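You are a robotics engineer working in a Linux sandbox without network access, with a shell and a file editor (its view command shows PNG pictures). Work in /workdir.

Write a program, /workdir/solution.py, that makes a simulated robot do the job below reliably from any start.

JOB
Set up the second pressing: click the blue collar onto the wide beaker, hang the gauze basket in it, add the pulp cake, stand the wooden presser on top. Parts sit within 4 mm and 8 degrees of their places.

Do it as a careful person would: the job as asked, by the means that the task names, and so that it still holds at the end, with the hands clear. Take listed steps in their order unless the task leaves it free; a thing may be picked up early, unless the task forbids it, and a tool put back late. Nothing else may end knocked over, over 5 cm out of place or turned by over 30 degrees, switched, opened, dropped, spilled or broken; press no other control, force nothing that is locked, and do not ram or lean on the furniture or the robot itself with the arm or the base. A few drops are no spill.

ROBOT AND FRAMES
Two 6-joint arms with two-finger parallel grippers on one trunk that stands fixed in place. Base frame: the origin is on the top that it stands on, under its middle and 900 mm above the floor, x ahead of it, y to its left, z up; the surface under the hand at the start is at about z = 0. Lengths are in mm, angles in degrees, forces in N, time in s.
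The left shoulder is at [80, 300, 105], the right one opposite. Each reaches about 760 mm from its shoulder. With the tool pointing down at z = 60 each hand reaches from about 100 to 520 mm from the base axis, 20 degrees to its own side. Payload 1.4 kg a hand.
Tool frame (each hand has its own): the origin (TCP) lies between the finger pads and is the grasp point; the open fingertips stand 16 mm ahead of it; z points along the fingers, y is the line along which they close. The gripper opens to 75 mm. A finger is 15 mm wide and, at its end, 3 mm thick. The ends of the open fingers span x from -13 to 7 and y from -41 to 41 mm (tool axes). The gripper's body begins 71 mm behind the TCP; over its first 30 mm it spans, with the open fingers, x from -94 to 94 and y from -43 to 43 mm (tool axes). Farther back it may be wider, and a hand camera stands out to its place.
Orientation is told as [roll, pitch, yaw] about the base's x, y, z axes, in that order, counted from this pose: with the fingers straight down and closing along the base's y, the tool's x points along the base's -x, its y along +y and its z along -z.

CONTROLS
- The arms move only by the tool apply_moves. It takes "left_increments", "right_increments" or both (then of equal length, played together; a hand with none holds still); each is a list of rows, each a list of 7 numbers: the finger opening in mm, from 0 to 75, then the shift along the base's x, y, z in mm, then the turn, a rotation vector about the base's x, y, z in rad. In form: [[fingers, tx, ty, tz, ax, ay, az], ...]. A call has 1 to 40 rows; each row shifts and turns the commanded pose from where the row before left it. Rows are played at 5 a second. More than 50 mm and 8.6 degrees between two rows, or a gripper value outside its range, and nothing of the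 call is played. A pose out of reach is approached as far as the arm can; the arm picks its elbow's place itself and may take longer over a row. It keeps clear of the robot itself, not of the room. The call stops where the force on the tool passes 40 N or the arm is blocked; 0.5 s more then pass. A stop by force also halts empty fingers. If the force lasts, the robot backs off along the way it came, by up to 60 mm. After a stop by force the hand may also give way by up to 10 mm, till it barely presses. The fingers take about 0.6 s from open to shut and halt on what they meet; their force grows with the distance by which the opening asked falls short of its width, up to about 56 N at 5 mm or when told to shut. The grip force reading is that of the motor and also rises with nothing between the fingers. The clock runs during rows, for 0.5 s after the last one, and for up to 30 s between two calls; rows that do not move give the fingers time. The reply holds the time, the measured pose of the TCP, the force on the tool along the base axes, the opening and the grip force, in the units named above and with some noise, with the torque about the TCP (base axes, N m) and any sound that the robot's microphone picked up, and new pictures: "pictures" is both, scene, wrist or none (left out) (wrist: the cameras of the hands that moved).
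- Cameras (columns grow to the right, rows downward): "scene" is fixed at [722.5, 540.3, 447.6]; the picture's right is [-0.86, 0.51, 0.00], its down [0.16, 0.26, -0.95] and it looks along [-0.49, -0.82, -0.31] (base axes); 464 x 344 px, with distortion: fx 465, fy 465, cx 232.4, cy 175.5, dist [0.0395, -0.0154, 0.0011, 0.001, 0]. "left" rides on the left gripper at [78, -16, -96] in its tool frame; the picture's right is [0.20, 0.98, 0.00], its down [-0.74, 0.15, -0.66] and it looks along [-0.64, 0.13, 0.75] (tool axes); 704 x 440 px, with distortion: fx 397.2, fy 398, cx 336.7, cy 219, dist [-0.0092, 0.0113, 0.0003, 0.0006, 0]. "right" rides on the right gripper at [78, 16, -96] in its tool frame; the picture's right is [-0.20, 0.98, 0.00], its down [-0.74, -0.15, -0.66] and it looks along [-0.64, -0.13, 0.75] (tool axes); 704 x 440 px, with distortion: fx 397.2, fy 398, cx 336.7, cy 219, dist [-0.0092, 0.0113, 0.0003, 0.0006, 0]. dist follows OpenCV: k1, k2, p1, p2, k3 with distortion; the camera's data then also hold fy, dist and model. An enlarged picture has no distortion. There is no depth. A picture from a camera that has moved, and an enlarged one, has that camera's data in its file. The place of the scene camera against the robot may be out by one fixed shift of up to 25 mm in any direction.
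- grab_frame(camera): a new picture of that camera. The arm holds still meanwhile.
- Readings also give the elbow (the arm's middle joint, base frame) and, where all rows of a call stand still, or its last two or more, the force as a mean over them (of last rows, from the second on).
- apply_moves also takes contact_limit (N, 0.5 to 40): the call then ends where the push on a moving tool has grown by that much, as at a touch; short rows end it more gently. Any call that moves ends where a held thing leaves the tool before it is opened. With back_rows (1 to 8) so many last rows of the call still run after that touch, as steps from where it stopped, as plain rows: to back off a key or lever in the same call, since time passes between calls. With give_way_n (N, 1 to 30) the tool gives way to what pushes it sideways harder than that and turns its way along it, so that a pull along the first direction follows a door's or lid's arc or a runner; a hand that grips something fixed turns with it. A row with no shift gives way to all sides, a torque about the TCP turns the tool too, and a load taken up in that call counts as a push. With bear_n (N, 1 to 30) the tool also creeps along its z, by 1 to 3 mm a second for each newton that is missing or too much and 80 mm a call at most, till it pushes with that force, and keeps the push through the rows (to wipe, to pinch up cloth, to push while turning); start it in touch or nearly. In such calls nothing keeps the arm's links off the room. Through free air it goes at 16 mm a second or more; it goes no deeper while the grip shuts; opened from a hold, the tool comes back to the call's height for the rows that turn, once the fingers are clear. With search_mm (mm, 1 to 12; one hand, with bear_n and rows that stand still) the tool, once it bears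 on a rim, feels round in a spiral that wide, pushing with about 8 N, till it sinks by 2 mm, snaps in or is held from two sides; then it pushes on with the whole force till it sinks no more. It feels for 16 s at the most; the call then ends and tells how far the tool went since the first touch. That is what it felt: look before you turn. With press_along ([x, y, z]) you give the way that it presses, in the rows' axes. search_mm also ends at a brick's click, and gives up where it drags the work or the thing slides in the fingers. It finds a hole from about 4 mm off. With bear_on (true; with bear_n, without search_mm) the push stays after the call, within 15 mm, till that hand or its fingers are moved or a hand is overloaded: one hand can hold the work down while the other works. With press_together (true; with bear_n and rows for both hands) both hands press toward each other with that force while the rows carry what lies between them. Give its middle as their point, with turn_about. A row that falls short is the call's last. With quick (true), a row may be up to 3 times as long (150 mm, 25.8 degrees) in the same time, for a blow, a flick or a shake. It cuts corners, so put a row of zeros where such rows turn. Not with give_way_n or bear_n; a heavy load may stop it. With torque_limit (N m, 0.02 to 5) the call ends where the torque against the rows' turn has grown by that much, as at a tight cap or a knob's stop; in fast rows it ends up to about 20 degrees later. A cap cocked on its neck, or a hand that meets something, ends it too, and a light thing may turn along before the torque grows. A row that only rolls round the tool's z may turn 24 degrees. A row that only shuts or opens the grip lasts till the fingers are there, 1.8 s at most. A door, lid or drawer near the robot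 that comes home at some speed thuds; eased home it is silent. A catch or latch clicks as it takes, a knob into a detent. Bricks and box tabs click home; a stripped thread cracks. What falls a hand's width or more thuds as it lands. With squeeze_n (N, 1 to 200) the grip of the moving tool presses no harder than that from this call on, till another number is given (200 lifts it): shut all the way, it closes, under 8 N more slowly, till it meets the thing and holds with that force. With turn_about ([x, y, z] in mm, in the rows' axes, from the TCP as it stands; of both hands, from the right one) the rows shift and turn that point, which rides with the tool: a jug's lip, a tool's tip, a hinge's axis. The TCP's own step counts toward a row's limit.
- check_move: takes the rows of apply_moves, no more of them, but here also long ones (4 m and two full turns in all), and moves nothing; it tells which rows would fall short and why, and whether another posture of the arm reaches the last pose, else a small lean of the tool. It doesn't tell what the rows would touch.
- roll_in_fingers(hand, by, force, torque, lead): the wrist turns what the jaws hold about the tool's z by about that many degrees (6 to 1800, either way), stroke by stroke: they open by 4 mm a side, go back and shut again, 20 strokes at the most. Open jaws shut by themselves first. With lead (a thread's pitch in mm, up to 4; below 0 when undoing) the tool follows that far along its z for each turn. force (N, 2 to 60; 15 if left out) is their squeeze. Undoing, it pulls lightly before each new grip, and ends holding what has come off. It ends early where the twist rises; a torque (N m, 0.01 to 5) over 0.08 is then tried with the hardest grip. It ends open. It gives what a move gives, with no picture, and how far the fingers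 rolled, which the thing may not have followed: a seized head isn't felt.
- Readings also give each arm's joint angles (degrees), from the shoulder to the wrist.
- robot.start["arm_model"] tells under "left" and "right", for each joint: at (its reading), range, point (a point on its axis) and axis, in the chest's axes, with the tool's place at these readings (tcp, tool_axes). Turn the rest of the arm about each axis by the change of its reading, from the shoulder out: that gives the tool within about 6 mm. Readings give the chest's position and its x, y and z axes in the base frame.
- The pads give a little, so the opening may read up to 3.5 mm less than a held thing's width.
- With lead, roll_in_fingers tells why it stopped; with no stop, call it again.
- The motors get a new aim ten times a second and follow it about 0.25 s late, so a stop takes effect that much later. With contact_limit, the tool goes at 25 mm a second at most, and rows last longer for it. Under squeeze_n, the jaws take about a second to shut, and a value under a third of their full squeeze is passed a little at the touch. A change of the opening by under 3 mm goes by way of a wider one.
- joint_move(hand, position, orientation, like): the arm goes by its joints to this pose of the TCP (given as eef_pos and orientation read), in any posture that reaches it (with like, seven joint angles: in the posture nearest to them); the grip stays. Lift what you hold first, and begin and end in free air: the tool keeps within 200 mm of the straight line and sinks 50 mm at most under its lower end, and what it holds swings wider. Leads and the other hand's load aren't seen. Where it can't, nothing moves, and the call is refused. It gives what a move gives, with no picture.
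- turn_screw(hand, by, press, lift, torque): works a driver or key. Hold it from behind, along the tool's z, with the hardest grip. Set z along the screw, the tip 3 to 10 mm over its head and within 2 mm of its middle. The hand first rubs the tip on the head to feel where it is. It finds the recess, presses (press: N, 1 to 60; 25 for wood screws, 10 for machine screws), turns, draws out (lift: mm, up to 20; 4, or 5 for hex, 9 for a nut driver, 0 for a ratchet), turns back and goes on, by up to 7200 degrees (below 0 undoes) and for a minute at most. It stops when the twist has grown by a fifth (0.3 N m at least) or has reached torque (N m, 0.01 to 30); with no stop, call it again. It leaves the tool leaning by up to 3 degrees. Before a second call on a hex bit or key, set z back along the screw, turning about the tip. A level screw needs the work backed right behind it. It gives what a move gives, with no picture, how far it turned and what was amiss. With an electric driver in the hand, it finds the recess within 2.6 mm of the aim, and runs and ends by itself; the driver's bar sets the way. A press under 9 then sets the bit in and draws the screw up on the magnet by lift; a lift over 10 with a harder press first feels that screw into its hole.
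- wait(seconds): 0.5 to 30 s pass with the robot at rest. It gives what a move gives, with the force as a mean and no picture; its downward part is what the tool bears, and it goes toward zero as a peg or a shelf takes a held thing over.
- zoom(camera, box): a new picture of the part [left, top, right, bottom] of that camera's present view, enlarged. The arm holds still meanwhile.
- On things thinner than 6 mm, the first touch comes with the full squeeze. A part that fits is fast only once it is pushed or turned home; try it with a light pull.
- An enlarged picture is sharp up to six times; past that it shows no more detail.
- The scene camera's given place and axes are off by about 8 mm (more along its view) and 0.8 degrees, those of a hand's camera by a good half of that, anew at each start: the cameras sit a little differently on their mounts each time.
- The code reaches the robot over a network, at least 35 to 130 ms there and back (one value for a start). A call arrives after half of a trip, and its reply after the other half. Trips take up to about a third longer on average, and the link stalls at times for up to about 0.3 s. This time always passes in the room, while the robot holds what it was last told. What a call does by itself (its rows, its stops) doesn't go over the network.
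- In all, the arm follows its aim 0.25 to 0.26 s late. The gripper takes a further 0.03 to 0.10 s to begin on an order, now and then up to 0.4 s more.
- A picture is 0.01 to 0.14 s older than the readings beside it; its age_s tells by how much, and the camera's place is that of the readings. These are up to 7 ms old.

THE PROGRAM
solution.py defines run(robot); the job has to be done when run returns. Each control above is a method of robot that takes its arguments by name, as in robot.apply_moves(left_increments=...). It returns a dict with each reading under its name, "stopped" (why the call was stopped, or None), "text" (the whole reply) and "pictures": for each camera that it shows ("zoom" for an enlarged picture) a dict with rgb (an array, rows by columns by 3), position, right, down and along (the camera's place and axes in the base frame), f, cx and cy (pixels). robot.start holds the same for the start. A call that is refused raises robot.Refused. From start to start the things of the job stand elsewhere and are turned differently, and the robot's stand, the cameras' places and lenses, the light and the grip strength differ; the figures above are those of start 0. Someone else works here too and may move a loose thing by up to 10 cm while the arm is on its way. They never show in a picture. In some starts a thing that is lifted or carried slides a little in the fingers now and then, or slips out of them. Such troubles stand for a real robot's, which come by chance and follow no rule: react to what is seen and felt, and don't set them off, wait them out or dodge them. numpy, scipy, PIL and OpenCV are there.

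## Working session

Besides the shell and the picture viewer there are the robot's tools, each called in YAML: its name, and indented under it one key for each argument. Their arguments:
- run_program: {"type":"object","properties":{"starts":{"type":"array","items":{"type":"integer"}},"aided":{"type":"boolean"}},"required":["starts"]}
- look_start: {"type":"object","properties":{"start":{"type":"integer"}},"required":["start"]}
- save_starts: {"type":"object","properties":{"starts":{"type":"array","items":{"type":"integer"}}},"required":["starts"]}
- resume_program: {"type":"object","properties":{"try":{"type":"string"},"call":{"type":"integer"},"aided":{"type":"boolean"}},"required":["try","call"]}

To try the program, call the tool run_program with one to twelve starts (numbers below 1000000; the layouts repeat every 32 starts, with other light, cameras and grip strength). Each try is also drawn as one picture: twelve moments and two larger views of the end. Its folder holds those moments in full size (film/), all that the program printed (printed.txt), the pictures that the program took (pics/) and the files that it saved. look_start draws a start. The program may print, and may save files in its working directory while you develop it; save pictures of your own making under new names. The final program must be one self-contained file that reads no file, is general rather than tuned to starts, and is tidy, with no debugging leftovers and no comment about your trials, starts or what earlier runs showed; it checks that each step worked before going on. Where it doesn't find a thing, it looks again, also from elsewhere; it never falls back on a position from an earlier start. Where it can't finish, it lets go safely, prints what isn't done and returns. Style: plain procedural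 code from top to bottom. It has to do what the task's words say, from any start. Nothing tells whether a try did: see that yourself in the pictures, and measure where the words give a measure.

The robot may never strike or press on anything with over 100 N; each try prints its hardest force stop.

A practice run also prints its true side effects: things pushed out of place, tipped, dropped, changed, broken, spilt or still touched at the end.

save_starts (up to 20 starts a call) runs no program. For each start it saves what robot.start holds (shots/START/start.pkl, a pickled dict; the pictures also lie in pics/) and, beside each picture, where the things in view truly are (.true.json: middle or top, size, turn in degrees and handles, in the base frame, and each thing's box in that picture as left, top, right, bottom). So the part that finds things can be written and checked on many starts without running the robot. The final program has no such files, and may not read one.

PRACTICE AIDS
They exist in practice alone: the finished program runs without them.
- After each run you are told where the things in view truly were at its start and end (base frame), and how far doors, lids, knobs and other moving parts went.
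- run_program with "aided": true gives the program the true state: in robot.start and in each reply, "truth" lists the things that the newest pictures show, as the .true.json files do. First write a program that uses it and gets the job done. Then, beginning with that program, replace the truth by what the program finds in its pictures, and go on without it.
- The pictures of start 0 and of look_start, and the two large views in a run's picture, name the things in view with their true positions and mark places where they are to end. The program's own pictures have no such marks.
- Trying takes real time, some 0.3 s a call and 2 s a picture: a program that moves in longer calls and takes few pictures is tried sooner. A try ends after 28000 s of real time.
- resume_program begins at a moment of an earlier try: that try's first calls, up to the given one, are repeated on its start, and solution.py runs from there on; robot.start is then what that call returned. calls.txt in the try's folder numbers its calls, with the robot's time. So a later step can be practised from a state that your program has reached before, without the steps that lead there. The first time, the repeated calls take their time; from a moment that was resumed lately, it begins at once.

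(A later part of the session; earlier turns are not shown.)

```bash
cd /workdir && ls && cat mk.sh && wc -l src/*.py dbg.py && cat src/10_head.py src/20_arms.py
```

```text
a1.py
a2.py
arms.pkl
dbg.py
dets.pkl
dev.py
em.py
em2.py
em3.py
em4.py
ex1.py
ex10.py
ex11.py
ex2.py
ex3.py
ex4.py
ex5.py
ex6.py
ex7.py
ex8.py
ex9.py
fing.py
fing2.py
geo.py
kin.py
mk.sh
mont.py
mounts.pkl
mv.py
pics
runs
shots
solution.py
src
start0
tab.py
tv.py
v
#!/bin/bash
cd /workdir; if [ "$1" = final ]; then cat src/*.py > solution.py; else cat src/*.py dbg.py $1 > solution.py; fi; python3 -c "import ast;ast.parse(open('solution.py').read())"
  144 src/10_head.py
  141 src/20_arms.py
  279 src/30_vision.py
  120 src/40_world.py
  139 src/50_plan.py
  125 src/60_job.py
   81 dbg.py
 1029 total
"""Sets up the second pressing: collar onto the beaker, basket into the collar,
pulp cake into the basket, presser onto the cake.

Every part is round, so the hand cameras find it by fitting circles of known size.
Lengths are in mm and poses are (position, rotation matrix) in the base frame.
"""
from types import SimpleNamespace

import cv2
import numpy as np
from scipy.ndimage import gaussian_filter1d, maximum_filter
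from scipy.optimize import least_squares

HANDS = ("left", "right")
UP = np.array([0.0, 0.0, 1.0])
TOOL_DOWN = np.diag([-1.0, 1.0, -1.0])
JOINTS = [0, 1, 3, 4, 5, 6]  # the six of the seven joint readings that move
SLACK = np.array([0.42, 0.92, 0.95, 0.7, 0.65, 0.58])  # degrees by which friction holds each joint behind its command

# The parts, measured from the middle of their foot.
#   rings:   (radius, height, kind of edge that the circle makes in a picture)
#   profile: (radius, height) of the outside, from the foot up
#   search:  height and radii of the circles by which the part is first spotted
#   handle:  (inner radius, outer radius, height, colour)
PARTS = {
    "collar": dict(
        feature="blue", search=(13, (62.5, 40)), handle=(64, 127, 14, "blue"),
        rings=[(62.5, 15, "outline"), (62.0, 0.5, "outline"),
               (42.3, 15, "hole"), (40, 12.8, "hole"), (40, 10, "hole")],
        profile=[(62.0, 0.5), (62.5, 15)]),
    "beaker": dict(
        feature="light", search=(80, (55.4,)), rings=[(55.4, 79.6, "ridge")],
        profile=[(56, 0), (56, 80)]),
    "basket": dict(
        feature="light", search=(58, (38.6,)), handle=(57, 118, 57, "red"),
        rings=[(38.6, 58, "ridge"), (47, 43, "step")],
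        profile=[(36, 0), (38, 3), (38, 42), (47, 42.5), (47, 43), (38.5, 43.5), (39.5, 58)]),
    "cake": dict(
        feature="light", search=(24, (24,)),
        rings=[(23.5, 25, "outline"), (24.3, 21, "outline"), (24.3, 2, "outline")],
        profile=[(24.3, 2), (24.3, 21), (23.5, 25)]),
    "presser": dict(
        feature="wood", search=(12, (33.5,)),
        rings=[(33.5, 1, "outline"), (33.5, 13.5, "outline"), (30, 16, "outline"),
               (15.2, 65, "outline"), (15.2, 73, "outline"), (11.5, 77.5, "outline")],
        profile=[(33.5, 1), (33.5, 13.5), (30, 16), (15, 16.5), (10, 25), (10, 58),
                 (15.2, 65), (15.2, 73), (11.5, 77.5)]),
    "tumbler": dict(
        feature="light", search=(104, (37.2,)), rings=[(37.2, 104, "ridge")],
        profile=[(32, 0), (37, 105)]),
}

# How each part is taken and where it goes.
#   pinch:   radius and height on the part of the spot that the fingers close on
#   depth:   how far ahead of the TCP that spot lies
#   opening: of the fingers on the way in;  width: while they hold;  squeeze: in N
#   onto:    the part that it is centred on;  entry, seat: height of its foot over that part's foot
#            as it reaches the rim and as it is let go
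STEPS = {
    "collar": dict(pinch=(51.2, 11), depth=10, opening=46, width=22.5, squeeze=40, onto="beaker", entry=80, seat=70),
    "basket": dict(pinch=(38.3, 53), depth=11, opening=26, width=2, squeeze=25, onto="collar", entry=15, seat=-28),
    "cake": dict(pinch=(0, 20), depth=11, opening=75, width=50, squeeze=7, onto="basket", entry=58, seat=21),
    "presser": dict(pinch=(0, 69), depth=0, opening=50, width=30, squeeze=20, onto="basket", entry=58, seat=28),
}
CLEAR = 125  # a height above all the dishes on the counter

# Postures, the same for both arms.
PARKED = np.array([0, -28, 95, 80, 90, 0.0])
FIRST_LOOK = np.array([10, -25, 95, 82, 80, 60.0])
SURVEY = np.array([[42, -29, 104, 82, 62, 112], [20, -5, 80, 82, 63, 112],
                   [0, -22, 92, 82, 75, 112], [5, -28, 104, 82, 100, 112.0]])
WIDER_SURVEY = np.array([[0, -22, 92, 82, 100, -112], [-15, -29, 104, 82, 118, -112], [-10, -15, 90, 84, 90, 0],
                         [25, -10, 90, 84, 90, 0], [60, -5, 85, 84, 90, 0], [70, -15, 90, 82, 80, -100.0]])

# The right hand's camera in its tool frame; the left one is its mirror image.
MOUNT_POSITION = np.array([78.3, 16.1, -96.1])
MOUNT_AXES = np.array([[-0.2029, 0.9792, 0.0], [-0.7386, -0.1530, -0.6565], [-0.6428, -0.1332, 0.7543]]).T
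# A finger in the tool frame, y counted from its pad: its outline as the camera sees it, and convex pieces.
FINGER_OUTLINE = np.array([[8, 17.6, -40.5], [7.7, 6.6, -13.5], [7.2, 1.6, 15.6], [5, 0, 15.6],
                           [-4.9, 0, 16.4], [-17.8, -0.5, -0.5], [-48.5, 1.6, -35.5]])
FINGER_PIECES = [np.array([[7.5, 2.5, 16.5], [7, 0, 16.5], [-5, 0, 16.5], [-5, 2.5, 16.5],
                           [8, 6.6, -13.5], [8, 0, -13.5], [-29, 0, -13.5], [-29, 6.6, -13.5]]),
                 np.array([[8, 6.6, -13.5], [8, 0, -13.5], [-29, 0, -13.5], [-29, 6.6, -13.5],
                           [9, 24, -52], [9, 0, -52], [-70, 0, -52], [-70, 24, -52]]),
                 np.array([[x, y, z] for x in (11, -94) for y in (-60, 27) for z in (-51, -62)])]


# ---------------------------------------------------------------- geometry

def unit(v):
    return v / (np.linalg.norm(v, axis=-1, keepdims=True) + 1e-12)


def rotation(vector):
    return cv2.Rodrigues(np.array(vector, float))[0]


def rotation_vector(matrix):
    skew = np.array([matrix[2, 1] - matrix[1, 2], matrix[0, 2] - matrix[2, 0], matrix[1, 0] - matrix[0, 1]]) / 2
    sine, cosine = np.linalg.norm(skew), (np.trace(matrix) - 1) / 2
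    if sine < 1e-3 and cosine < 0:
        return cv2.Rodrigues(np.ascontiguousarray(matrix))[0].ravel()
    return skew * np.arctan2(sine, cosine) / max(sine, 1e-12)


def about_z(degrees):
    return rotation([0, 0, np.radians(degrees)])


def swing(a, b):
    """The shortest rotation that takes direction a to direction b."""
    axis = np.cross(a, b)
    return rotation(unit(axis) * np.arctan2(np.linalg.norm(axis), a @ b))


def angle_between(a, b):
    return np.degrees(np.arctan2(np.linalg.norm(np.cross(a, b)), a @ b))


def heading(v):
    return np.degrees(np.arctan2(v[..., 1], v[..., 0]))


def direction(degrees):
    a = np.radians(degrees)
    return np.stack([np.cos(a), np.sin(a), np.zeros_like(a)], -1)


def place_points(pose, points):
    return pose[0] + points @ pose[1].T


def compose(a, b):
    return a[0] + a[1] @ b[0], a[1] @ b[1]


def invert(pose):
    return -pose[1].T @ pose[0], pose[1].T


def circle(radius, height, count=48):
    return radius * direction(np.arange(count) * 360 / count) + height * UP


# ---------------------------------------------------------------- arms

def make_arm(robot, hand):
    model, chest = robot.start["arm_model"][hand], np.array(robot.start["chest position"])
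    left, _, right = np.linalg.svd(np.array(model["tool_axes"]).T)
    limits = np.array(model["range"], float)[JOINTS]
    arm = SimpleNamespace(
        robot=robot, hand=hand, zero=np.array(model["at"])[JOINTS], low=limits[:, 0] + 3, high=limits[:, 1] - 3,
        points=np.array(model["point"])[JOINTS] + chest, axes=unit(np.array(model["axis"], float)[JOINTS]),
        tool=(np.array(model["tcp"]) + chest, left @ right), offsets=np.zeros(6), mount=nominal_mount(hand),
        lead=np.zeros(6), grip=75.0, load=None)
    note(arm, robot.start)
    return arm


def note(arm, reply):
    arm.q = np.array(reply[arm.hand + "_joint angles"], float)[JOINTS]
    arm.opening = reply[arm.hand + "_opening"]
    return reply


def chain(arm, angles):
    """The tool's pose and the joints' points and axes, for one posture or many."""
    turns = np.radians(angles - arm.zero)[..., None, None]
    shift, turned = np.zeros(angles.shape[:-1] + (3,)), np.eye(3)
    points, axes = [], []
    for i, (point, axis) in enumerate(zip(arm.points, arm.axes)):
        cross, turn = np.cross(np.eye(3), axis), turns[..., i, :, :]
        points.append(shift + turned @ point)
        turned = turned @ (np.eye(3) + np.sin(turn) * cross + (1 - np.cos(turn)) * (cross @ cross))
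        axes.append(turned @ axis)
        shift = points[-1] - turned @ point
    return (shift + turned @ arm.tool[0], turned @ arm.tool[1]), np.stack(points, -2), np.stack(axes, -2)


def tool_pose(arm, q=None):
    """Where the tool truly is at these joint readings (the present ones if none are given)."""
    return chain(arm, (arm.q if q is None else q) + arm.offsets)[0]


def solve(arm, pose, seed=None, lever=200.0):
    """Joint readings that come closest to one pose or many, and by how much they miss.

    A turn of one radian counts as much as `lever` mm: a short lever gives up the orientation first.
    """
    if seed is None:
        seed = np.tile([0.0, 0, 90, 70, 90, 0], pose[0].shape[:-1] + (1,))
        seed[..., 0] = heading(pose[0] - arm.points[0]) * arm.axes[0][2]
    q = np.clip(seed, arm.low, arm.high)
    for _ in range(30):
        (position, turned), points, axes = chain(arm, q + arm.offsets)
        miss = np.concatenate([pose[0] - position, lever / 2 * np.cross(turned, pose[1], axis=-2).sum(-1)], -1)
        slopes = np.concatenate([np.cross(axes, position[..., None, :] - points), lever * axes], -1)
        pull = (slopes @ miss[..., None])[..., 0]
        slopes = slopes * ~((q >= arm.high) & (pull > 0) | (q <= arm.low) & (pull < 0))[..., None]
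        step = np.degrees(np.linalg.solve(slopes @ np.swapaxes(slopes, -1, -2) + 100 * np.eye(6),
                                          slopes @ miss[..., None])[..., 0])
        if np.abs(step).max() < 0.005:
            break
        q = np.clip(q + step / np.maximum(1, np.abs(step).max(-1, keepdims=True) / 20), arm.low, arm.high)
    return q, np.linalg.norm(pose[0] - position, axis=-1) + lever / 1.4 * np.linalg.norm(turned - pose[1], axis=(-2, -1))


def play(arm, rows, **options):
    """Plays rows of shift and turn with the present grip; returns the last reply."""
    rows = [[float(arm.grip), *map(float, row)] for row in rows]
    for first in range(0, len(rows), 40):
        reply = note(arm, arm.robot.apply_moves(**{arm.hand + "_increments": rows[first:first + 40]}, **options))
        if reply["stopped"]:
            arm.lead = np.zeros(6)
            break
    return reply


def rows_through(arm, commands):
    """The shifts and turns that take the commanded pose from each posture to the next."""
    positions, axes = chain(arm, np.array(commands))[0]
    return [np.r_[positions[i + 1] - positions[i], rotation_vector(axes[i + 1] @ axes[i].T)]
            for i in range(len(commands) - 1)]


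def follow(arm, path, **options):
    """Takes the arm through these postures, commanding each joint ahead by as much as it trails."""
    reached, commands = arm.q, [arm.q + arm.lead]
    for q in path:
        moves = np.abs(q - reached) > 0.08
        arm.lead = np.where(moves, SLACK * np.sign(q - reached), np.clip(arm.lead, -SLACK, SLACK))
        reached = np.where(moves, q, reached)
        commands.append(reached + arm.lead)
    rows = []
    for row in rows_through(arm, commands):
        count = int(max(np.linalg.norm(row[:3]) / 45, np.linalg.norm(row[3:]) / 0.14)) + 1
        rows += [row / count] * count
    reply = play(arm, rows + [np.zeros(6)], **options)
    if not reply["stopped"] and np.abs(reached - arm.q).max() > 1.2:
        arm.lead = commands[-1] - arm.q
    return reply


def can_reach(arm, postures):
    """Whether the arm can go through these postures without meeting the robot itself."""
    way = np.vstack([np.linspace(a, b, 4)[1:] for a, b in zip([arm.q, *postures], postures)])
    rows = [[float(arm.grip), *map(float, row)] for row in rows_through(arm, [arm.q + arm.lead, *way])]
    return "fall short" not in arm.robot.check_move(**{arm.hand + "_increments": rows})["text"]


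def eased(steps):
    """Shares of a move, row by row, that start and end slowly."""
    count = int(steps) + 1
    return (1 - np.cos(np.pi * np.arange(1, count + 1) / count))[:, None] / 2


def travel(arm, q):
    """Moves by the joints, for long ways above everything."""
    distance = np.linalg.norm(tool_pose(arm, q)[0] - tool_pose(arm)[0])
    return follow(arm, arm.q + eased(max(distance / 24, np.abs(q - arm.q).max() / 4.5) + 1) * (q - arm.q))


def glide(arm, pose, pace=10.0, lever=200.0, **options):
    """Moves the tool along a straight line, by about `pace` mm a row."""
    position, axes = tool_pose(arm)
    turn = rotation_vector(pose[1] @ axes.T)
    shares = eased(max(np.linalg.norm(pose[0] - position), 200 * np.linalg.norm(turn)) / pace)
    poses = position + shares * (pose[0] - position), np.array([rotation(s * turn) @ axes for s in shares])
    return follow(arm, solve(arm, poses, np.tile(arm.q, (len(shares), 1)), lever)[0], **options)


def settle(arm, pose, within=1.0):
    """Corrects the tool's place until it is right sideways, and nearly so in height."""
    for _ in range(5):
        miss = pose[0] - tool_pose(arm)[0]
        if np.hypot(*miss[:2]) < within and abs(miss[2]) < 2 * within:
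            break
        glide(arm, pose, 5)


def set_grip(arm, opening, squeeze=200):
    arm.grip = opening
    return play(arm, np.zeros((3, 6)), squeeze_n=squeeze)
```

```bash
cd /workdir && cat src/30_vision.py
```

```text
# ---------------------------------------------------------------- pictures

def nominal_mount(hand):
    if hand == "right":
        return MOUNT_POSITION, MOUNT_AXES
    mirror = np.diag([1.0, -1.0, 1.0])
    return mirror @ MOUNT_POSITION, mirror @ MOUNT_AXES @ np.diag([-1.0, 1.0, 1.0])


def project(view, points, camera=None):
    """Pixels of points; those behind the camera or far outside its view land off the picture."""
    position, axes = camera or view["camera"]
    local = (points - position) @ axes
    depth = np.maximum(local[..., 2], 1.0)
    x, y = np.clip(local[..., 0] / depth, -3, 3), np.clip(local[..., 1] / depth, -3, 3)
    fx, fy, cx, cy, k1, k2, p1, p2 = view["lens"]
    r2 = x * x + y * y
    k = 1 + k1 * r2 + k2 * r2 * r2
    return np.stack([cx + fx * (x * k + 2 * p1 * x * y + p2 * (r2 + 2 * x * x)),
                     cy + fy * (y * k + 2 * p2 * x * y + p1 * (r2 + 2 * y * y))], -1)


def sample(image, pixels):
    """The image's values at these pixels, zero outside it."""
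    pixels = np.asarray(pixels, np.float32)
    grid = pixels if pixels.ndim == 3 else pixels.reshape(1, -1, 2)
    return cv2.remap(image, grid, None, cv2.INTER_LINEAR).reshape(pixels.shape[:-1])


def features(rgb):
    """Brightness and the three colours that matter, with the colour cast taken out."""
    image = rgb.astype(np.float32) + 1
    grey = image[::4, ::4].reshape(-1, 3)
    grey = grey[(np.ptp(grey, axis=1) < 0.35 * grey.max(1)) & (grey[:, 1] > 20) & (grey.max(1) < 240)]
    if len(grey) > 100:
        image = image / np.median(grey / grey[:, 1:2], axis=0)
    red, green, blue = cv2.split(image.astype(np.float32))
    level = (red + green + blue) / 3
    return dict(light=np.sqrt(level + 10) / 5,
                blue=(blue - (red + green) / 2) / (0.25 * level + 55),
                wood=np.clip(2 * np.minimum(1.3 * (red - green), 1.3 * (green - blue)), -10, red - blue + 10)
                / (0.45 * level + 40),
                red=(red - green - np.abs(green - blue)) / (0.5 * level + 60))


def paint(mask, pixels, value=0.0):
    hull = cv2.convexHull(np.round(pixels.reshape(-1, 2) * 4).astype(np.int32))
    cv2.fillConvexPoly(mask, hull, value, shift=2)


def aim_view(view, tool, mount):
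    """Sets where the picture was taken from, and marks the pixels that the fingers leave free."""
    view["tool"], view["camera"] = tool, compose(tool, mount)
    free = np.ones(view["light"].shape, np.float32)
    for side in (1, -1):
        for piece in FINGER_PIECES:
            paint(free, project(view, (piece + [0, view["opening"] / 2, 0]) * [1, side, 1], mount))
    view["free"] = cv2.erode(free, np.ones((7, 7)), borderValue=0)
    return view


def hide(view, name, pose):
    """A copy of the view in which this part's pixels are no longer free."""
    part, free = PARTS[name], np.ones_like(view["free"])
    rings = [project(view, place_points(pose, circle(r, z))) for r, z in part["profile"]]
    for lower, upper in zip(rings, rings[1:]):
        paint(free, np.vstack([lower, upper]))
    if name == "collar":
        paint(free, project(view, place_points(pose, circle(39, 12))), 1.0)
    if "handle" in part:
        inner, outer, top, _ = part["handle"]
        box = np.array([[x, y, z] for x in (inner - 18, outer) for y in (-11, 11) for z in (top - 10, top + 1)])
        paint(free, project(view, place_points(pose, box)))
    return dict(view, free=view["free"] * cv2.erode(free, np.ones((7, 7))))


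def trace_edges(image, pixels, normals, kinds, reach):
    """For each pixel, the offset along its normal to the best edge within reach, and that edge's strength."""
    steps = np.arange(-np.ceil(reach) - 4, np.ceil(reach) + 4.1, 0.5)
    along = pixels[:, None] + normals[:, None] * steps[None, :, None]
    across = normals[:, None, ::-1] * [1, -1]
    along = np.clip(along, 1, np.array(image.shape[::-1]) - 2.0)
    profiles = sum(sample(image, along + k * across) for k in (-1, 0, 1)) / 3
    slope = 5.5 * gaussian_filter1d(profiles, 1.8, axis=1, order=1)
    ridge = -22 * gaussian_filter1d(profiles, 2.2, axis=1, order=2)
    kinds = kinds[:, None]
    answer = np.select([kinds == "outline", kinds == "hole", kinds == "ridge"], [-slope, slope, ridge], np.abs(slope))
    peaks = (answer >= np.roll(answer, 1, 1)) & (answer >= np.roll(answer, -1, 1)) & (np.abs(steps) <= reach)
    merit = peaks * answer / (np.abs(answer) + 0.25) * np.exp(-0.5 * (steps / reach) ** 2)
    best = np.clip(merit.argmax(1), 1, len(steps) - 2)
    rows = np.arange(len(pixels))
    before, at, after = answer[rows, best - 1], answer[rows, best], answer[rows, best + 1]
    fine = np.clip(0.25 * (after - before) / np.maximum(2 * at - before - after, 1e-6), -0.25, 0.25)
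    return steps[best] + fine, np.where(merit.max(1) > 0, at, 0.0)


def calibrate_mount(hand, views):
    """Where the camera truly sits on the hand, from the outline of the fingers in several pictures."""
    position, axes = nominal_mount(hand)
    models = []
    for view in views:
        points, tangents = [], []
        for side in (1, -1):
            corners = (FINGER_OUTLINE + [0, view["opening"] / 2, 0]) * [1, side, 1]
            for k, count in enumerate((8, 10, 1, 2, 5, 10) if view["opening"] > 45 else (8, 10)):
                points += [corners[k] + (i + 0.5) / count * (corners[k + 1] - corners[k]) for i in range(count)]
                tangents += [unit(corners[k + 1] - corners[k])] * count
        models.append((view, np.array(points), np.array(tangents)))

    shifts = np.mgrid[-14:15, -14:15, -14:15].reshape(3, -1).T
    score = 0
    for view, points, _ in models:
        light = cv2.GaussianBlur(view["light"], (0, 0), 0.8)
        edges = np.minimum(np.hypot(cv2.Sobel(light, -1, 1, 0), cv2.Sobel(light, -1, 0, 1)), 0.6)
        pixels = project(view, points[points[:, 2] > -20] - shifts[:, None], (position, axes))
        score = score + sample(cv2.GaussianBlur(edges, (0, 0), 1.5), pixels).sum(1)

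    def mount(x):
        return position + x[:3], rotation(x[3:] / 100) @ axes

    x = np.r_[shifts[np.argmax(score)], 0.0, 0.0, 0.0]
    for reach in (6, 4, 3, 2, 2):
        normal_matrix, gradient = np.diag([0, 0, 0, 9.0, 9.0, 9.0]), -9 * np.r_[0, 0, 0, x[3:]]
        for view, points, tangents in models:
            pixels = project(view, points, mount(x))
            normals = unit(project(view, points + 0.1 * tangents, mount(x)) - pixels)[:, ::-1] * [1, -1]
            offset, strength = trace_edges(view["light"], pixels, normals, np.array(["step"] * len(points)), reach)
            slopes = np.stack([((project(view, points, mount(x + d)) - pixels) * normals).sum(1) / 0.01
                               for d in 0.01 * np.eye(6)], 1)
            weight = np.minimum(strength / 0.15, 1) / (1 + (4 * offset / reach) ** 2)
            normal_matrix += slopes.T @ (weight[:, None] * slopes)
            gradient += slopes.T @ (weight * offset)
        x = x + np.linalg.solve(normal_matrix + 0.01 * np.eye(6), gradient)
    return mount(x)


# ---------------------------------------------------------------- finding parts

def visible_rings(view, name, pose):
    """Points of the part's rings that make an edge in this view: place, outward direction and kind."""
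    part = PARTS[name]
    eye = pose[1].T @ (view["camera"][0] - pose[0])
    corners = np.array(part["profile"], float)
    solid = np.vstack([np.linspace(a, b, 2 + int(abs(b[1] - a[1]) / 3)) for a, b in zip(corners, corners[1:])])
    holes = np.array([ring[:2] for ring in part["rings"] if ring[2] == "hole"])
    points, kinds = [], []
    for radius, height, kind in part["rings"]:
        ring = circle(radius, height, int(30 + 1.3 * radius))
        others = holes if kind == "hole" else solid[solid[:, 1] > height + 1] if kind == "step" else solid
        share = (others[:, 1] - eye[2]) / (height - eye[2])
        beyond = np.linalg.norm(eye[:2] + share[:, None, None] * (ring - eye)[:, :2], axis=2) - others[:, :1]
        if kind != "ridge":
            ring = ring[(beyond.max(0) < 0.05) if kind == "hole" else (beyond.min(0) > -0.05)]
        points.append(ring)
        kinds += [kind] * len(ring)
    points = np.vstack(points)
    return points, unit(points * [1, 1, 0]), np.array(kinds)


def fit_part(view, name, pose, doubt, reach=7.0):
    """Draws the part's rings onto the picture's edges.

    The given pose is the first guess, good to doubt = (mm of height, degrees of tilt).
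    Returns the pose, the share of its edges that are in view, and the share of those that were found.
    """
    part = PARTS[name]
    pivot = part["search"][0] * UP
    prior = np.diag(1 / np.array([30, 30, doubt[0], np.radians(doubt[1]), np.radians(doubt[1])]) ** 2)

    def posed(x):
        axes = rotation([x[3], x[4], 0]) @ pose[1]
        return pose[0] + x[:3] + (pose[1] - axes) @ pivot, axes

    x = np.zeros(5)
    for width in np.r_[np.geomspace(reach, 2, 5), 2]:
        points, outward, kinds = visible_rings(view, name, posed(x))
        pixels = project(view, place_points(posed(x), points))
        free = sample(view["free"], pixels) > 0.9
        if free.sum() < 12:
            return dict(name=name, pose=pose, seen=0.0, support=0.0)
        points, outward, kinds, pixels = points[free], outward[free], kinds[free], pixels[free]
        tangents = project(view, place_points(posed(x), points + 0.1 * np.cross(UP, outward))) - pixels
        normals = unit(tangents)[:, ::-1] * [1, -1]
        normals *= np.sign(((project(view, place_points(posed(x), points + 0.1 * outward)) - pixels)
                            * normals).sum(1) + 1e-9)[:, None]
        offset, strength = trace_edges(view[part["feature"]], pixels, normals, kinds, width)
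        slopes = np.stack([((project(view, place_points(posed(x + d), points)) - pixels) * normals).sum(1) / d.sum()
                           for d in np.diag([0.01, 0.01, 0.01, 1e-4, 1e-4])], 1)
        rough = 0.5 + (name == "cake") * 250 / np.linalg.norm(view["camera"][0] - pose[0])
        step = np.zeros(5)
        for _ in range(4):
            miss = offset - slopes @ step
            weight = np.minimum(strength / 0.15, 1) / (1 + (miss / max(width / 3, rough)) ** 2) ** 2 / (2 * rough) ** 2
            information = slopes.T @ (weight[:, None] * slopes)
            step = np.linalg.solve(information + prior, slopes.T @ (weight * offset) - prior @ x)
        x = x + step
    found = (np.abs(offset - slopes @ step) < 0.4 + rough) * np.clip(strength / 0.12, 0, 1)
    return dict(name=name, pose=posed(x), seen=free.mean(), support=found.mean(), information=information)


def spot_circles(view, name, around, span, count):
    """Places near `around` where the picture shows the part's circles, the clearest first."""
    height, radii = PARTS[name]["search"]
    step = np.clip((view["camera"][0][2] - around[2] - height) / 250, 0.7, 1.5)
    ticks = np.arange(-span - radii[0], span + radii[0], step)
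    grid = np.stack([*np.meshgrid(ticks, ticks), np.zeros((len(ticks),) * 2)], -1)
    pixels = project(view, around + grid + height * UP)
    flat = cv2.GaussianBlur(sample(view[PARTS[name]["feature"]], pixels), (0, 0), 0.8)
    gx, gy = cv2.Sobel(flat, -1, 1, 0), cv2.Sobel(flat, -1, 0, 1)
    damping = cv2.erode(sample(view["free"], pixels), np.ones((3, 3))) / (gx * gx + gy * gy + 0.15)
    cosine, sine = (gx * gx - gy * gy) * damping, 2 * gx * gy * damping
    half = int(1.1 * radii[0] / step) + 4
    ky, kx = np.mgrid[-half:half + 1, -half:half + 1] * step
    twice = 2 * np.arctan2(ky, kx)
    scores = []
    scales = np.linspace(0.92, 1.08, 5)
    for scale in scales:
        band = sum(np.exp(-0.5 * ((np.hypot(kx, ky) - scale * r) / (1.2 * step)) ** 2) for r in radii)
        band /= band.sum()
        scores.append(sum(cv2.filter2D(image, -1, (band * wave).astype(np.float32), borderType=cv2.BORDER_CONSTANT)
                          for image, wave in ((cosine, np.cos(twice)), (sine, np.sin(twice)))))
    score = np.max(scores, 0) * (np.linalg.norm(grid, axis=2) < span)
    peaks = np.argwhere((score == maximum_filter(score, int(12 / step))) & (score > 0.1))
    places = []
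    for row, column in sorted(peaks, key=lambda peak: -score[tuple(peak)])[:count]:
        scale = scales[np.argmax([s[row, column] for s in scores])]
        eye = view["camera"][0]
        places.append(eye + (around + grid[row, column] + height * UP - eye) / scale - height * UP)
    return places


def surface(view, feature, pose, radii, height):
    """The feature's values where level circles on a part are in view."""
    pixels = project(view, place_points(pose, np.vstack([circle(r, height, 36) for r in radii])))
    values = sample(view[feature], pixels)[sample(view["free"], pixels) > 0.9]
    return values if len(values) > 5 else np.zeros(1)


def find_handle(view, name, pose):
    """The pose turned so that its x points along the part's handle; None if the handle doesn't show."""
    inner, outer, height, colour = PARTS[name]["handle"]
    angles = np.arange(0, 360, 2.0)
    along, across = direction(angles)[:, None], direction(angles + 90)[:, None]
    spine = along * np.linspace(inner + 4, outer - 8, 12)[:, None] + height * UP
    shares = []
    for offsets in ((-6, 0, 6), (-24, 24)):
        pixels = project(view, place_points(pose, np.concatenate([spine + k * across for k in offsets], 1)))
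        free = sample(view["free"], pixels) > 0.9
        shares.append(((sample(view[colour], pixels) > 0.5) & free).sum(1) / np.maximum(free.sum(1), 12))
    score = gaussian_filter1d(shares[0] - shares[1], 1, mode="wrap")
    return (pose[0], pose[1] @ about_z(angles[score.argmax()])) if score.max() > 0.55 else None


def looks_right(view, name, pose):
    """Whether the inside of a fitted outline has the part's colour."""
    if name == "collar":
        return np.mean(surface(view, "blue", pose, (46, 52, 58), 15) > 0.45) > 0.7
    if name == "presser":
        return np.mean(surface(view, "wood", pose, (10, 20, 27), 15) > 0.45) > 0.7
    if name == "cake":
        top = surface(view, "light", pose, (4, 11, 18), 26)
        return np.percentile(top, 10) > 2.1 and np.std(top) < 0.25
    return True


def detect(view, name, around, span, doubt=(8.0, 3.0), count=4):
    """All good sightings of a standing part with its foot near `around`, the best first."""
    sightings = []
    for place in spot_circles(view, name, around, span, count):
        fit = fit_part(view, name, (place, np.eye(3)), doubt)
        if fit["seen"] < 0.3 or fit["support"] < 0.5 or not looks_right(view, name, fit["pose"]):
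            continue
        fit["score"] = fit["support"] * min(1.0, 0.3 + fit["seen"])
        turned = find_handle(view, name, fit["pose"]) if "handle" in PARTS[name] else None
        fit.update(pose=turned or fit["pose"], handle=turned is not None)
        sightings.append(fit)
    return sorted(sightings, key=lambda fit: -fit["score"])
```

```bash
cd /workdir && cat src/40_world.py src/50_plan.py
```

```text
# ---------------------------------------------------------------- keeping track of the counter

def take_view(arm):
    """A new picture from this hand, with the fingers marked in it."""
    picture = play(arm, [np.zeros(6)], pictures="wrist")["pictures"][arm.hand]
    view = dict(features(picture["rgb"]), arm=arm, q=arm.q, opening=arm.opening,
                lens=(picture["f"], picture["fy"], picture["cx"], picture["cy"], *picture["dist"][:4]))
    arm.lens = view["lens"]
    return aim_view(view, tool_pose(arm), arm.mount)


def level(pose, height=None):
    """The pose stood upright, at the given height or its own."""
    return np.r_[pose[0][:2], pose[0][2] if height is None else height], about_z(heading(pose[1][:, 0]))


def record(cell, view, fit):
    """Keeps a sighting of a part that stands on the counter."""
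    rough = 3.0 if fit["name"] in ("cake", "presser", "tumbler") else 1.0
    spread = (np.linalg.inv(fit["information"] + np.diag([1e-4, 1e-4, 1e-4, 10, 10]))
              + np.diag(np.square(rough * np.array([1, 1, 1, 0.015, 0.015]))))
    cell.sightings.append(dict(
        arm=view["arm"], q=view["q"], name=fit["name"], stand=(fit["name"], cell.moves[fit["name"]]),
        foot=fit["pose"][0], local=compose(invert(view["tool"]), fit["pose"]),
        weight=np.linalg.cholesky(np.linalg.inv(spread)).T))


def calibrate(cell):
    """Finds the joints' offsets under which all sightings agree with parts that stand level on the counter."""
    stands = sorted({sighting["stand"] for sighting in cell.sightings})
    groups = []
    for arm in cell.arms:
        own = [sighting for sighting in cell.sightings if sighting["arm"] is arm]
        pivots = np.array([PARTS[sighting["name"]]["search"][0] for sighting in own])
        groups.append(own and (
            np.array([sighting["q"] for sighting in own]),
            np.array([np.c_[place_points(s["local"], pivot * UP), s["local"][1][:, 2]] for s, pivot in zip(own, pivots)]),
            pivots, [stands.index(sighting["stand"]) for sighting in own], np.array([s["weight"] for s in own])))

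    def misfit(x):
        misses = [x[:12] / 2]
        for arm, offsets, group in zip(cell.arms, x[:12].reshape(2, 6), groups):
            if group:
                q, local, pivots, index, weights = group
                position, axes = chain(arm, q + offsets)[0]
                pivot, axis = np.moveaxis(axes @ local, 2, 0)
                miss = np.c_[position + pivot - np.c_[x[12:].reshape(-1, 2)[index], pivots], np.cross(UP, axis)[:, :2]]
                misses.append((weights @ miss[..., None]).ravel())
        return np.concatenate(misses)

    feet = {sighting["stand"]: sighting["foot"] for sighting in cell.sightings}
    x = np.concatenate([arm.offsets for arm in cell.arms] + [feet[stand][:2] for stand in stands])
    for loss in ("linear", "soft_l1"):
        x = least_squares(misfit, x, loss=loss, max_nfev=40).x
    for arm, offsets in zip(cell.arms, x[:12].reshape(2, 6)):
        arm.offsets = offsets
    for (name, moves), place in zip(stands, x[12:].reshape(-1, 2)):
        if moves == cell.moves[name]:
            cell.poses[name] = np.r_[place, 0.0], cell.poses[name][1]


def radius_of(name):
    return max(radius for radius, _ in PARTS[name]["profile"])


def height_of(name):
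    return PARTS[name]["profile"][-1][1]


def plausible(cell, fit, leeway):
    """Whether a sighting stands on the counter, and not where another part is."""
    name, foot = fit["name"], fit["pose"][0]
    return (fit["score"] > 0.7 and abs(foot[2]) < leeway and (name != "basket" or fit["handle"]) and all(
        np.linalg.norm(pose[0][:2] - foot[:2]) > radius_of(name) + radius_of(other) - 10
        for other, pose in cell.poses.items() if other != name))


def search(cell, name, views):
    """Looks for a part all over these pictures, and takes the place that most of them agree on."""
    leeway = 45 if name in ("collar", "basket", "presser") else 25 if name == "cake" else 14
    found = []
    for view in views:
        aim_view(view, tool_pose(view["arm"], view["q"]), view["arm"].mount)
        below = view["camera"][0] * [1, 1, 0]
        found += [(view, fit) for fit in detect(view, name, below, 380, count=5) if plausible(cell, fit, leeway)]
    groups = [[(view, fit) for view, fit in found if np.linalg.norm((fit["pose"][0] - centre["pose"][0])[:2]) < 1.5 * leeway]
              for _, centre in found]
    if groups:
        best = max(groups, key=lambda group: sum(fit["score"] - abs(fit["pose"][0][2]) / leeway / 2 for _, fit in group))
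        cell.moves[name] += 1
        cell.poses[name] = level(max((fit for _, fit in best), key=lambda fit: fit["score"] + fit["handle"])["pose"], 0)
        for view, fit in best:
            record(cell, view, fit)
        calibrate(cell)
    return bool(groups)


def views_from(arm, postures):
    views = []
    arm.grip = 0
    for q in postures:
        travel(arm, q)
        views.append(take_view(arm))
    travel(arm, PARKED)
    return views


def survey(cell):
    """Finds the cameras' true places, the parts, and the joints' offsets."""
    views = []
    for arm in cell.arms:
        glide(arm, (tool_pose(arm)[0] + [-30, 0, 90], rotation([0, -0.26, 0]) @ TOOL_DOWN), 20)
        travel(arm, FIRST_LOOK)
        own = [take_view(arm)] + views_from(arm, SURVEY)
        arm.mount = calibrate_mount(arm.hand, own)
        views += own
    for name in ("collar", "basket", "presser", "beaker", "cake", "tumbler"):
        search(cell, name, views)


# ---------------------------------------------------------------- planning

def hand_points(opening):
    """Points on the fingers and on the gripper's body, in the tool frame."""
    fingers = [[x, side * (opening / 2 + y), z] for side in (1, -1)
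               for z, back, thick in ((16, -5, 3), (0, -18, 5), (-14, -29, 7), (-35, -48, 16), (-53, -75, 24))
               for x in (8, (8 + back) / 2, back) for y in (0, thick)]
    body = [[x, y, -71] for x in np.linspace(-94, 94, 9) for y in (-43, -15, 15, 43)]
    return np.array(fingers), np.array(body + [[94, y, -110] for y in (-43, 0, 43)])


def part_points(name):
    """Points round the part's body, and along its handle."""
    body = np.vstack([circle(radius, height, 12) for radius, height in PARTS[name]["profile"]])
    if "handle" not in PARTS[name]:
        return body, body[:1]
    inner, outer, top, _ = PARTS[name]["handle"]
    return body, np.array([[x, y, top - 10] for x in np.linspace(inner, outer, 4) for y in (-10, 10)])


def carried_points(arm):
    points = list(hand_points(arm.grip if arm.load is None else arm.opening))
    if arm.load:
        points.append(place_points(arm.load[1], np.vstack(part_points(arm.load[0]))))
    return np.vstack(points)


def obstacles(cell, arm, without=()):
    """Upright cylinders (x, y, radius, top) round the robot, the handles and the parts that aren't left out."""
    cylinders = [[-20, 0, 40, 900]]
    for other in cell.arms:
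        cylinders.append([*other.points[0][:2], 50, 150])
        if other is not arm:
            cylinders.append([*tool_pose(other, PARKED)[0][:2] - [60, 0], 90, 900])
    for name, pose in cell.poses.items():
        if name not in without:
            cylinders.append([*pose[0][:2], radius_of(name), pose[0][2] + height_of(name)])
        if "handle" in PARTS[name]:
            inner, outer, top, _ = PARTS[name]["handle"]
            spine = place_points(pose, np.linspace([inner, 0, top], [outer - 8, 0, top], 5))
            cylinders += [[x, y, 12, z + 1] for x, y, z in spine]
    return np.array(cylinders)


def spread_points(poses, points):
    return poses[0][..., None, :] + points @ np.swapaxes(poses[1], -1, -2)


def clearance(points, cylinders):
    """The least distance from each set of points to the cylinders."""
    beside = np.linalg.norm(points[..., None, :2] - cylinders[:, :2], axis=-1) - cylinders[:, 2]
    return np.maximum(beside, points[..., None, 2] - cylinders[:, 3]).min((-2, -1))


def crowding(gap, wanted=25):
    return np.maximum(0, 1 - gap / wanted) ** 2 * 20 + 100 * (gap < 3)


def grasp_pose(name, foot, yaw, pitch, side):
    """The tool's pose on a part with its foot at `foot`: heading `yaw`, fingers leaning ahead by `pitch`."""
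    radius, height = STEPS[name]["pinch"]
    axes = about_z(yaw) @ rotation([0, -np.radians(pitch), 0]) @ TOOL_DOWN
    return foot + side * radius * axes[:, 1] + height * UP - STEPS[name]["depth"] * axes[:, 2], axes


def raised(pose, height):
    return pose[0] + height * UP, pose[1]


def end_costs(arm, name, foot, lift, yaws, pitch, side):
    """For each heading, the grasp pose at this foot and what it costs to reach it and `lift` mm above it."""
    poses = tuple(map(np.array, zip(*(grasp_pose(name, foot, yaw, pitch, side) for yaw in yaws))))
    q, miss = solve(arm, poses)
    high, high_miss = solve(arm, raised(poses, lift), q)
    margin = np.minimum(np.minimum(q, high) - arm.low, arm.high - np.maximum(q, high)).min(1)
    outward = poses[0] - arm.points[0]
    askew = (yaws - heading(outward) + 180) % 360 - 180
    return poses, (20 * (miss + high_miss) + np.maximum(0, 6 - margin) + (askew / 45) ** 2
                   + np.maximum(0, np.hypot(outward[:, 0], outward[:, 1]) - 280) / 40)


def plan_transfer(cell, name, arms):
    """The hand, the grasp and the heading at the far end that reach best and keep the most room."""
    step, start = STEPS[name], cell.poses[name]
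    seat = raised(cell.poses[step["onto"]], step["seat"])[0]
    stack = [other for other, pose in cell.poses.items() if np.linalg.norm((pose[0] - seat)[:2]) < 25]
    waiting = np.array([[*cell.poses[other][0][:2], 30, 200] for other in list(STEPS)[list(STEPS).index(name) + 1:]
                        if other in cell.poses] + [[0, 0, 0, 0]])
    fingers, body = hand_points(step["opening"])
    own, handle = part_points(name)
    yaws = np.arange(-180, 180, 15.0)
    turns = (np.arange(len(yaws)) - np.arange(len(yaws))[:, None]) % len(yaws)
    placed = np.tile(seat, (len(yaws), 1)), np.array([about_z(turn + 180) @ start[1] for turn in yaws])
    options = []
    for arm in arms:
        at_start = obstacles(cell, arm, [name])
        at_end = obstacles(SimpleNamespace(arms=cell.arms, poses={n: p for n, p in cell.poses.items() if n != name}), arm, stack)
        handle_cost = (crowding(clearance(spread_points(placed, handle), at_end))
                       + crowding(clearance(spread_points(placed, handle), waiting), 90) / 2) * ("handle" in PARTS[name])
        for side in (1, -1) if step["pinch"][0] else (1,):
            for pitch in (0, 8, 15, 22, 30):
                picks, pick_cost = end_costs(arm, name, start[0], height_of(name) - step["pinch"][1] + 25, yaws, pitch, side)
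                puts, put_cost = end_costs(arm, name, seat, step["entry"] - step["seat"] + 15, yaws, pitch, side)
                pick_cost += crowding(clearance(spread_points(picks, np.vstack([fingers, body])), at_start))
                put_cost += crowding(clearance(spread_points(puts, body), at_end))
                put_cost += crowding(clearance(spread_points(puts, fingers), at_end), 12)
                cost = pick_cost[:, None] + put_cost + handle_cost[turns] + ((pitch - 15) / 10) ** 2
                first, last = np.unravel_index(cost.argmin(), cost.shape)
                options.append(SimpleNamespace(cost=cost.min(), arm=arm, name=name, side=side, pitch=pitch,
                                               pick_yaw=yaws[first], put_yaw=yaws[last]))
    return min(options, key=lambda option: option.cost)


def free_pixels(arm):
    """Which pixels of the hand's camera the fingers and their load leave free."""
    view = dict(light=np.empty((440, 704)), lens=arm.lens, opening=arm.grip if arm.load is None else arm.opening)
    aim_view(view, (np.zeros(3), np.eye(3)), arm.mount)
    return hide(view, *arm.load) if arm.load else view


def viewpoint(cell, arm, name, pose, near, avoid=()):
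    """The posture closest to `near` that is above everything and shows the whole of the part."""
    scatter = np.array([14, 14, 16, 14, 10, 22])
    q = np.clip(near + np.random.default_rng(len(avoid)).normal(size=(6000, 6)) * scatter, arm.low, arm.high)
    tools = tool_pose(arm, q)
    view, (height, radii) = free_pixels(arm), PARTS[name]["search"]
    ring = np.vstack([place_points(pose, circle(radii[0] + margin, height, 18)) for margin in (0, 12)])
    local = (ring - tools[0][:, None]) @ tools[1]
    shown = sample(view["free"], project(view, local)).mean(1)
    cost = (np.square((q - near) / scatter).sum(1) / 4 + 14 * (1 - shown)
            + np.linalg.norm(local.mean(1) - arm.mount[0], axis=1) / 60)
    for earlier in avoid:
        cost += 6 * np.exp(-np.square((q - earlier) / scatter).sum(1) / 4)
    points = spread_points(tools, carried_points(arm))
    cost += 2 * np.maximum(0, CLEAR - points[..., 2].min(1))
    best = np.argsort(cost)[:150]
    return q[best[np.argmin(cost[best] + crowding(clearance(points[best], obstacles(cell, arm))))]]
```

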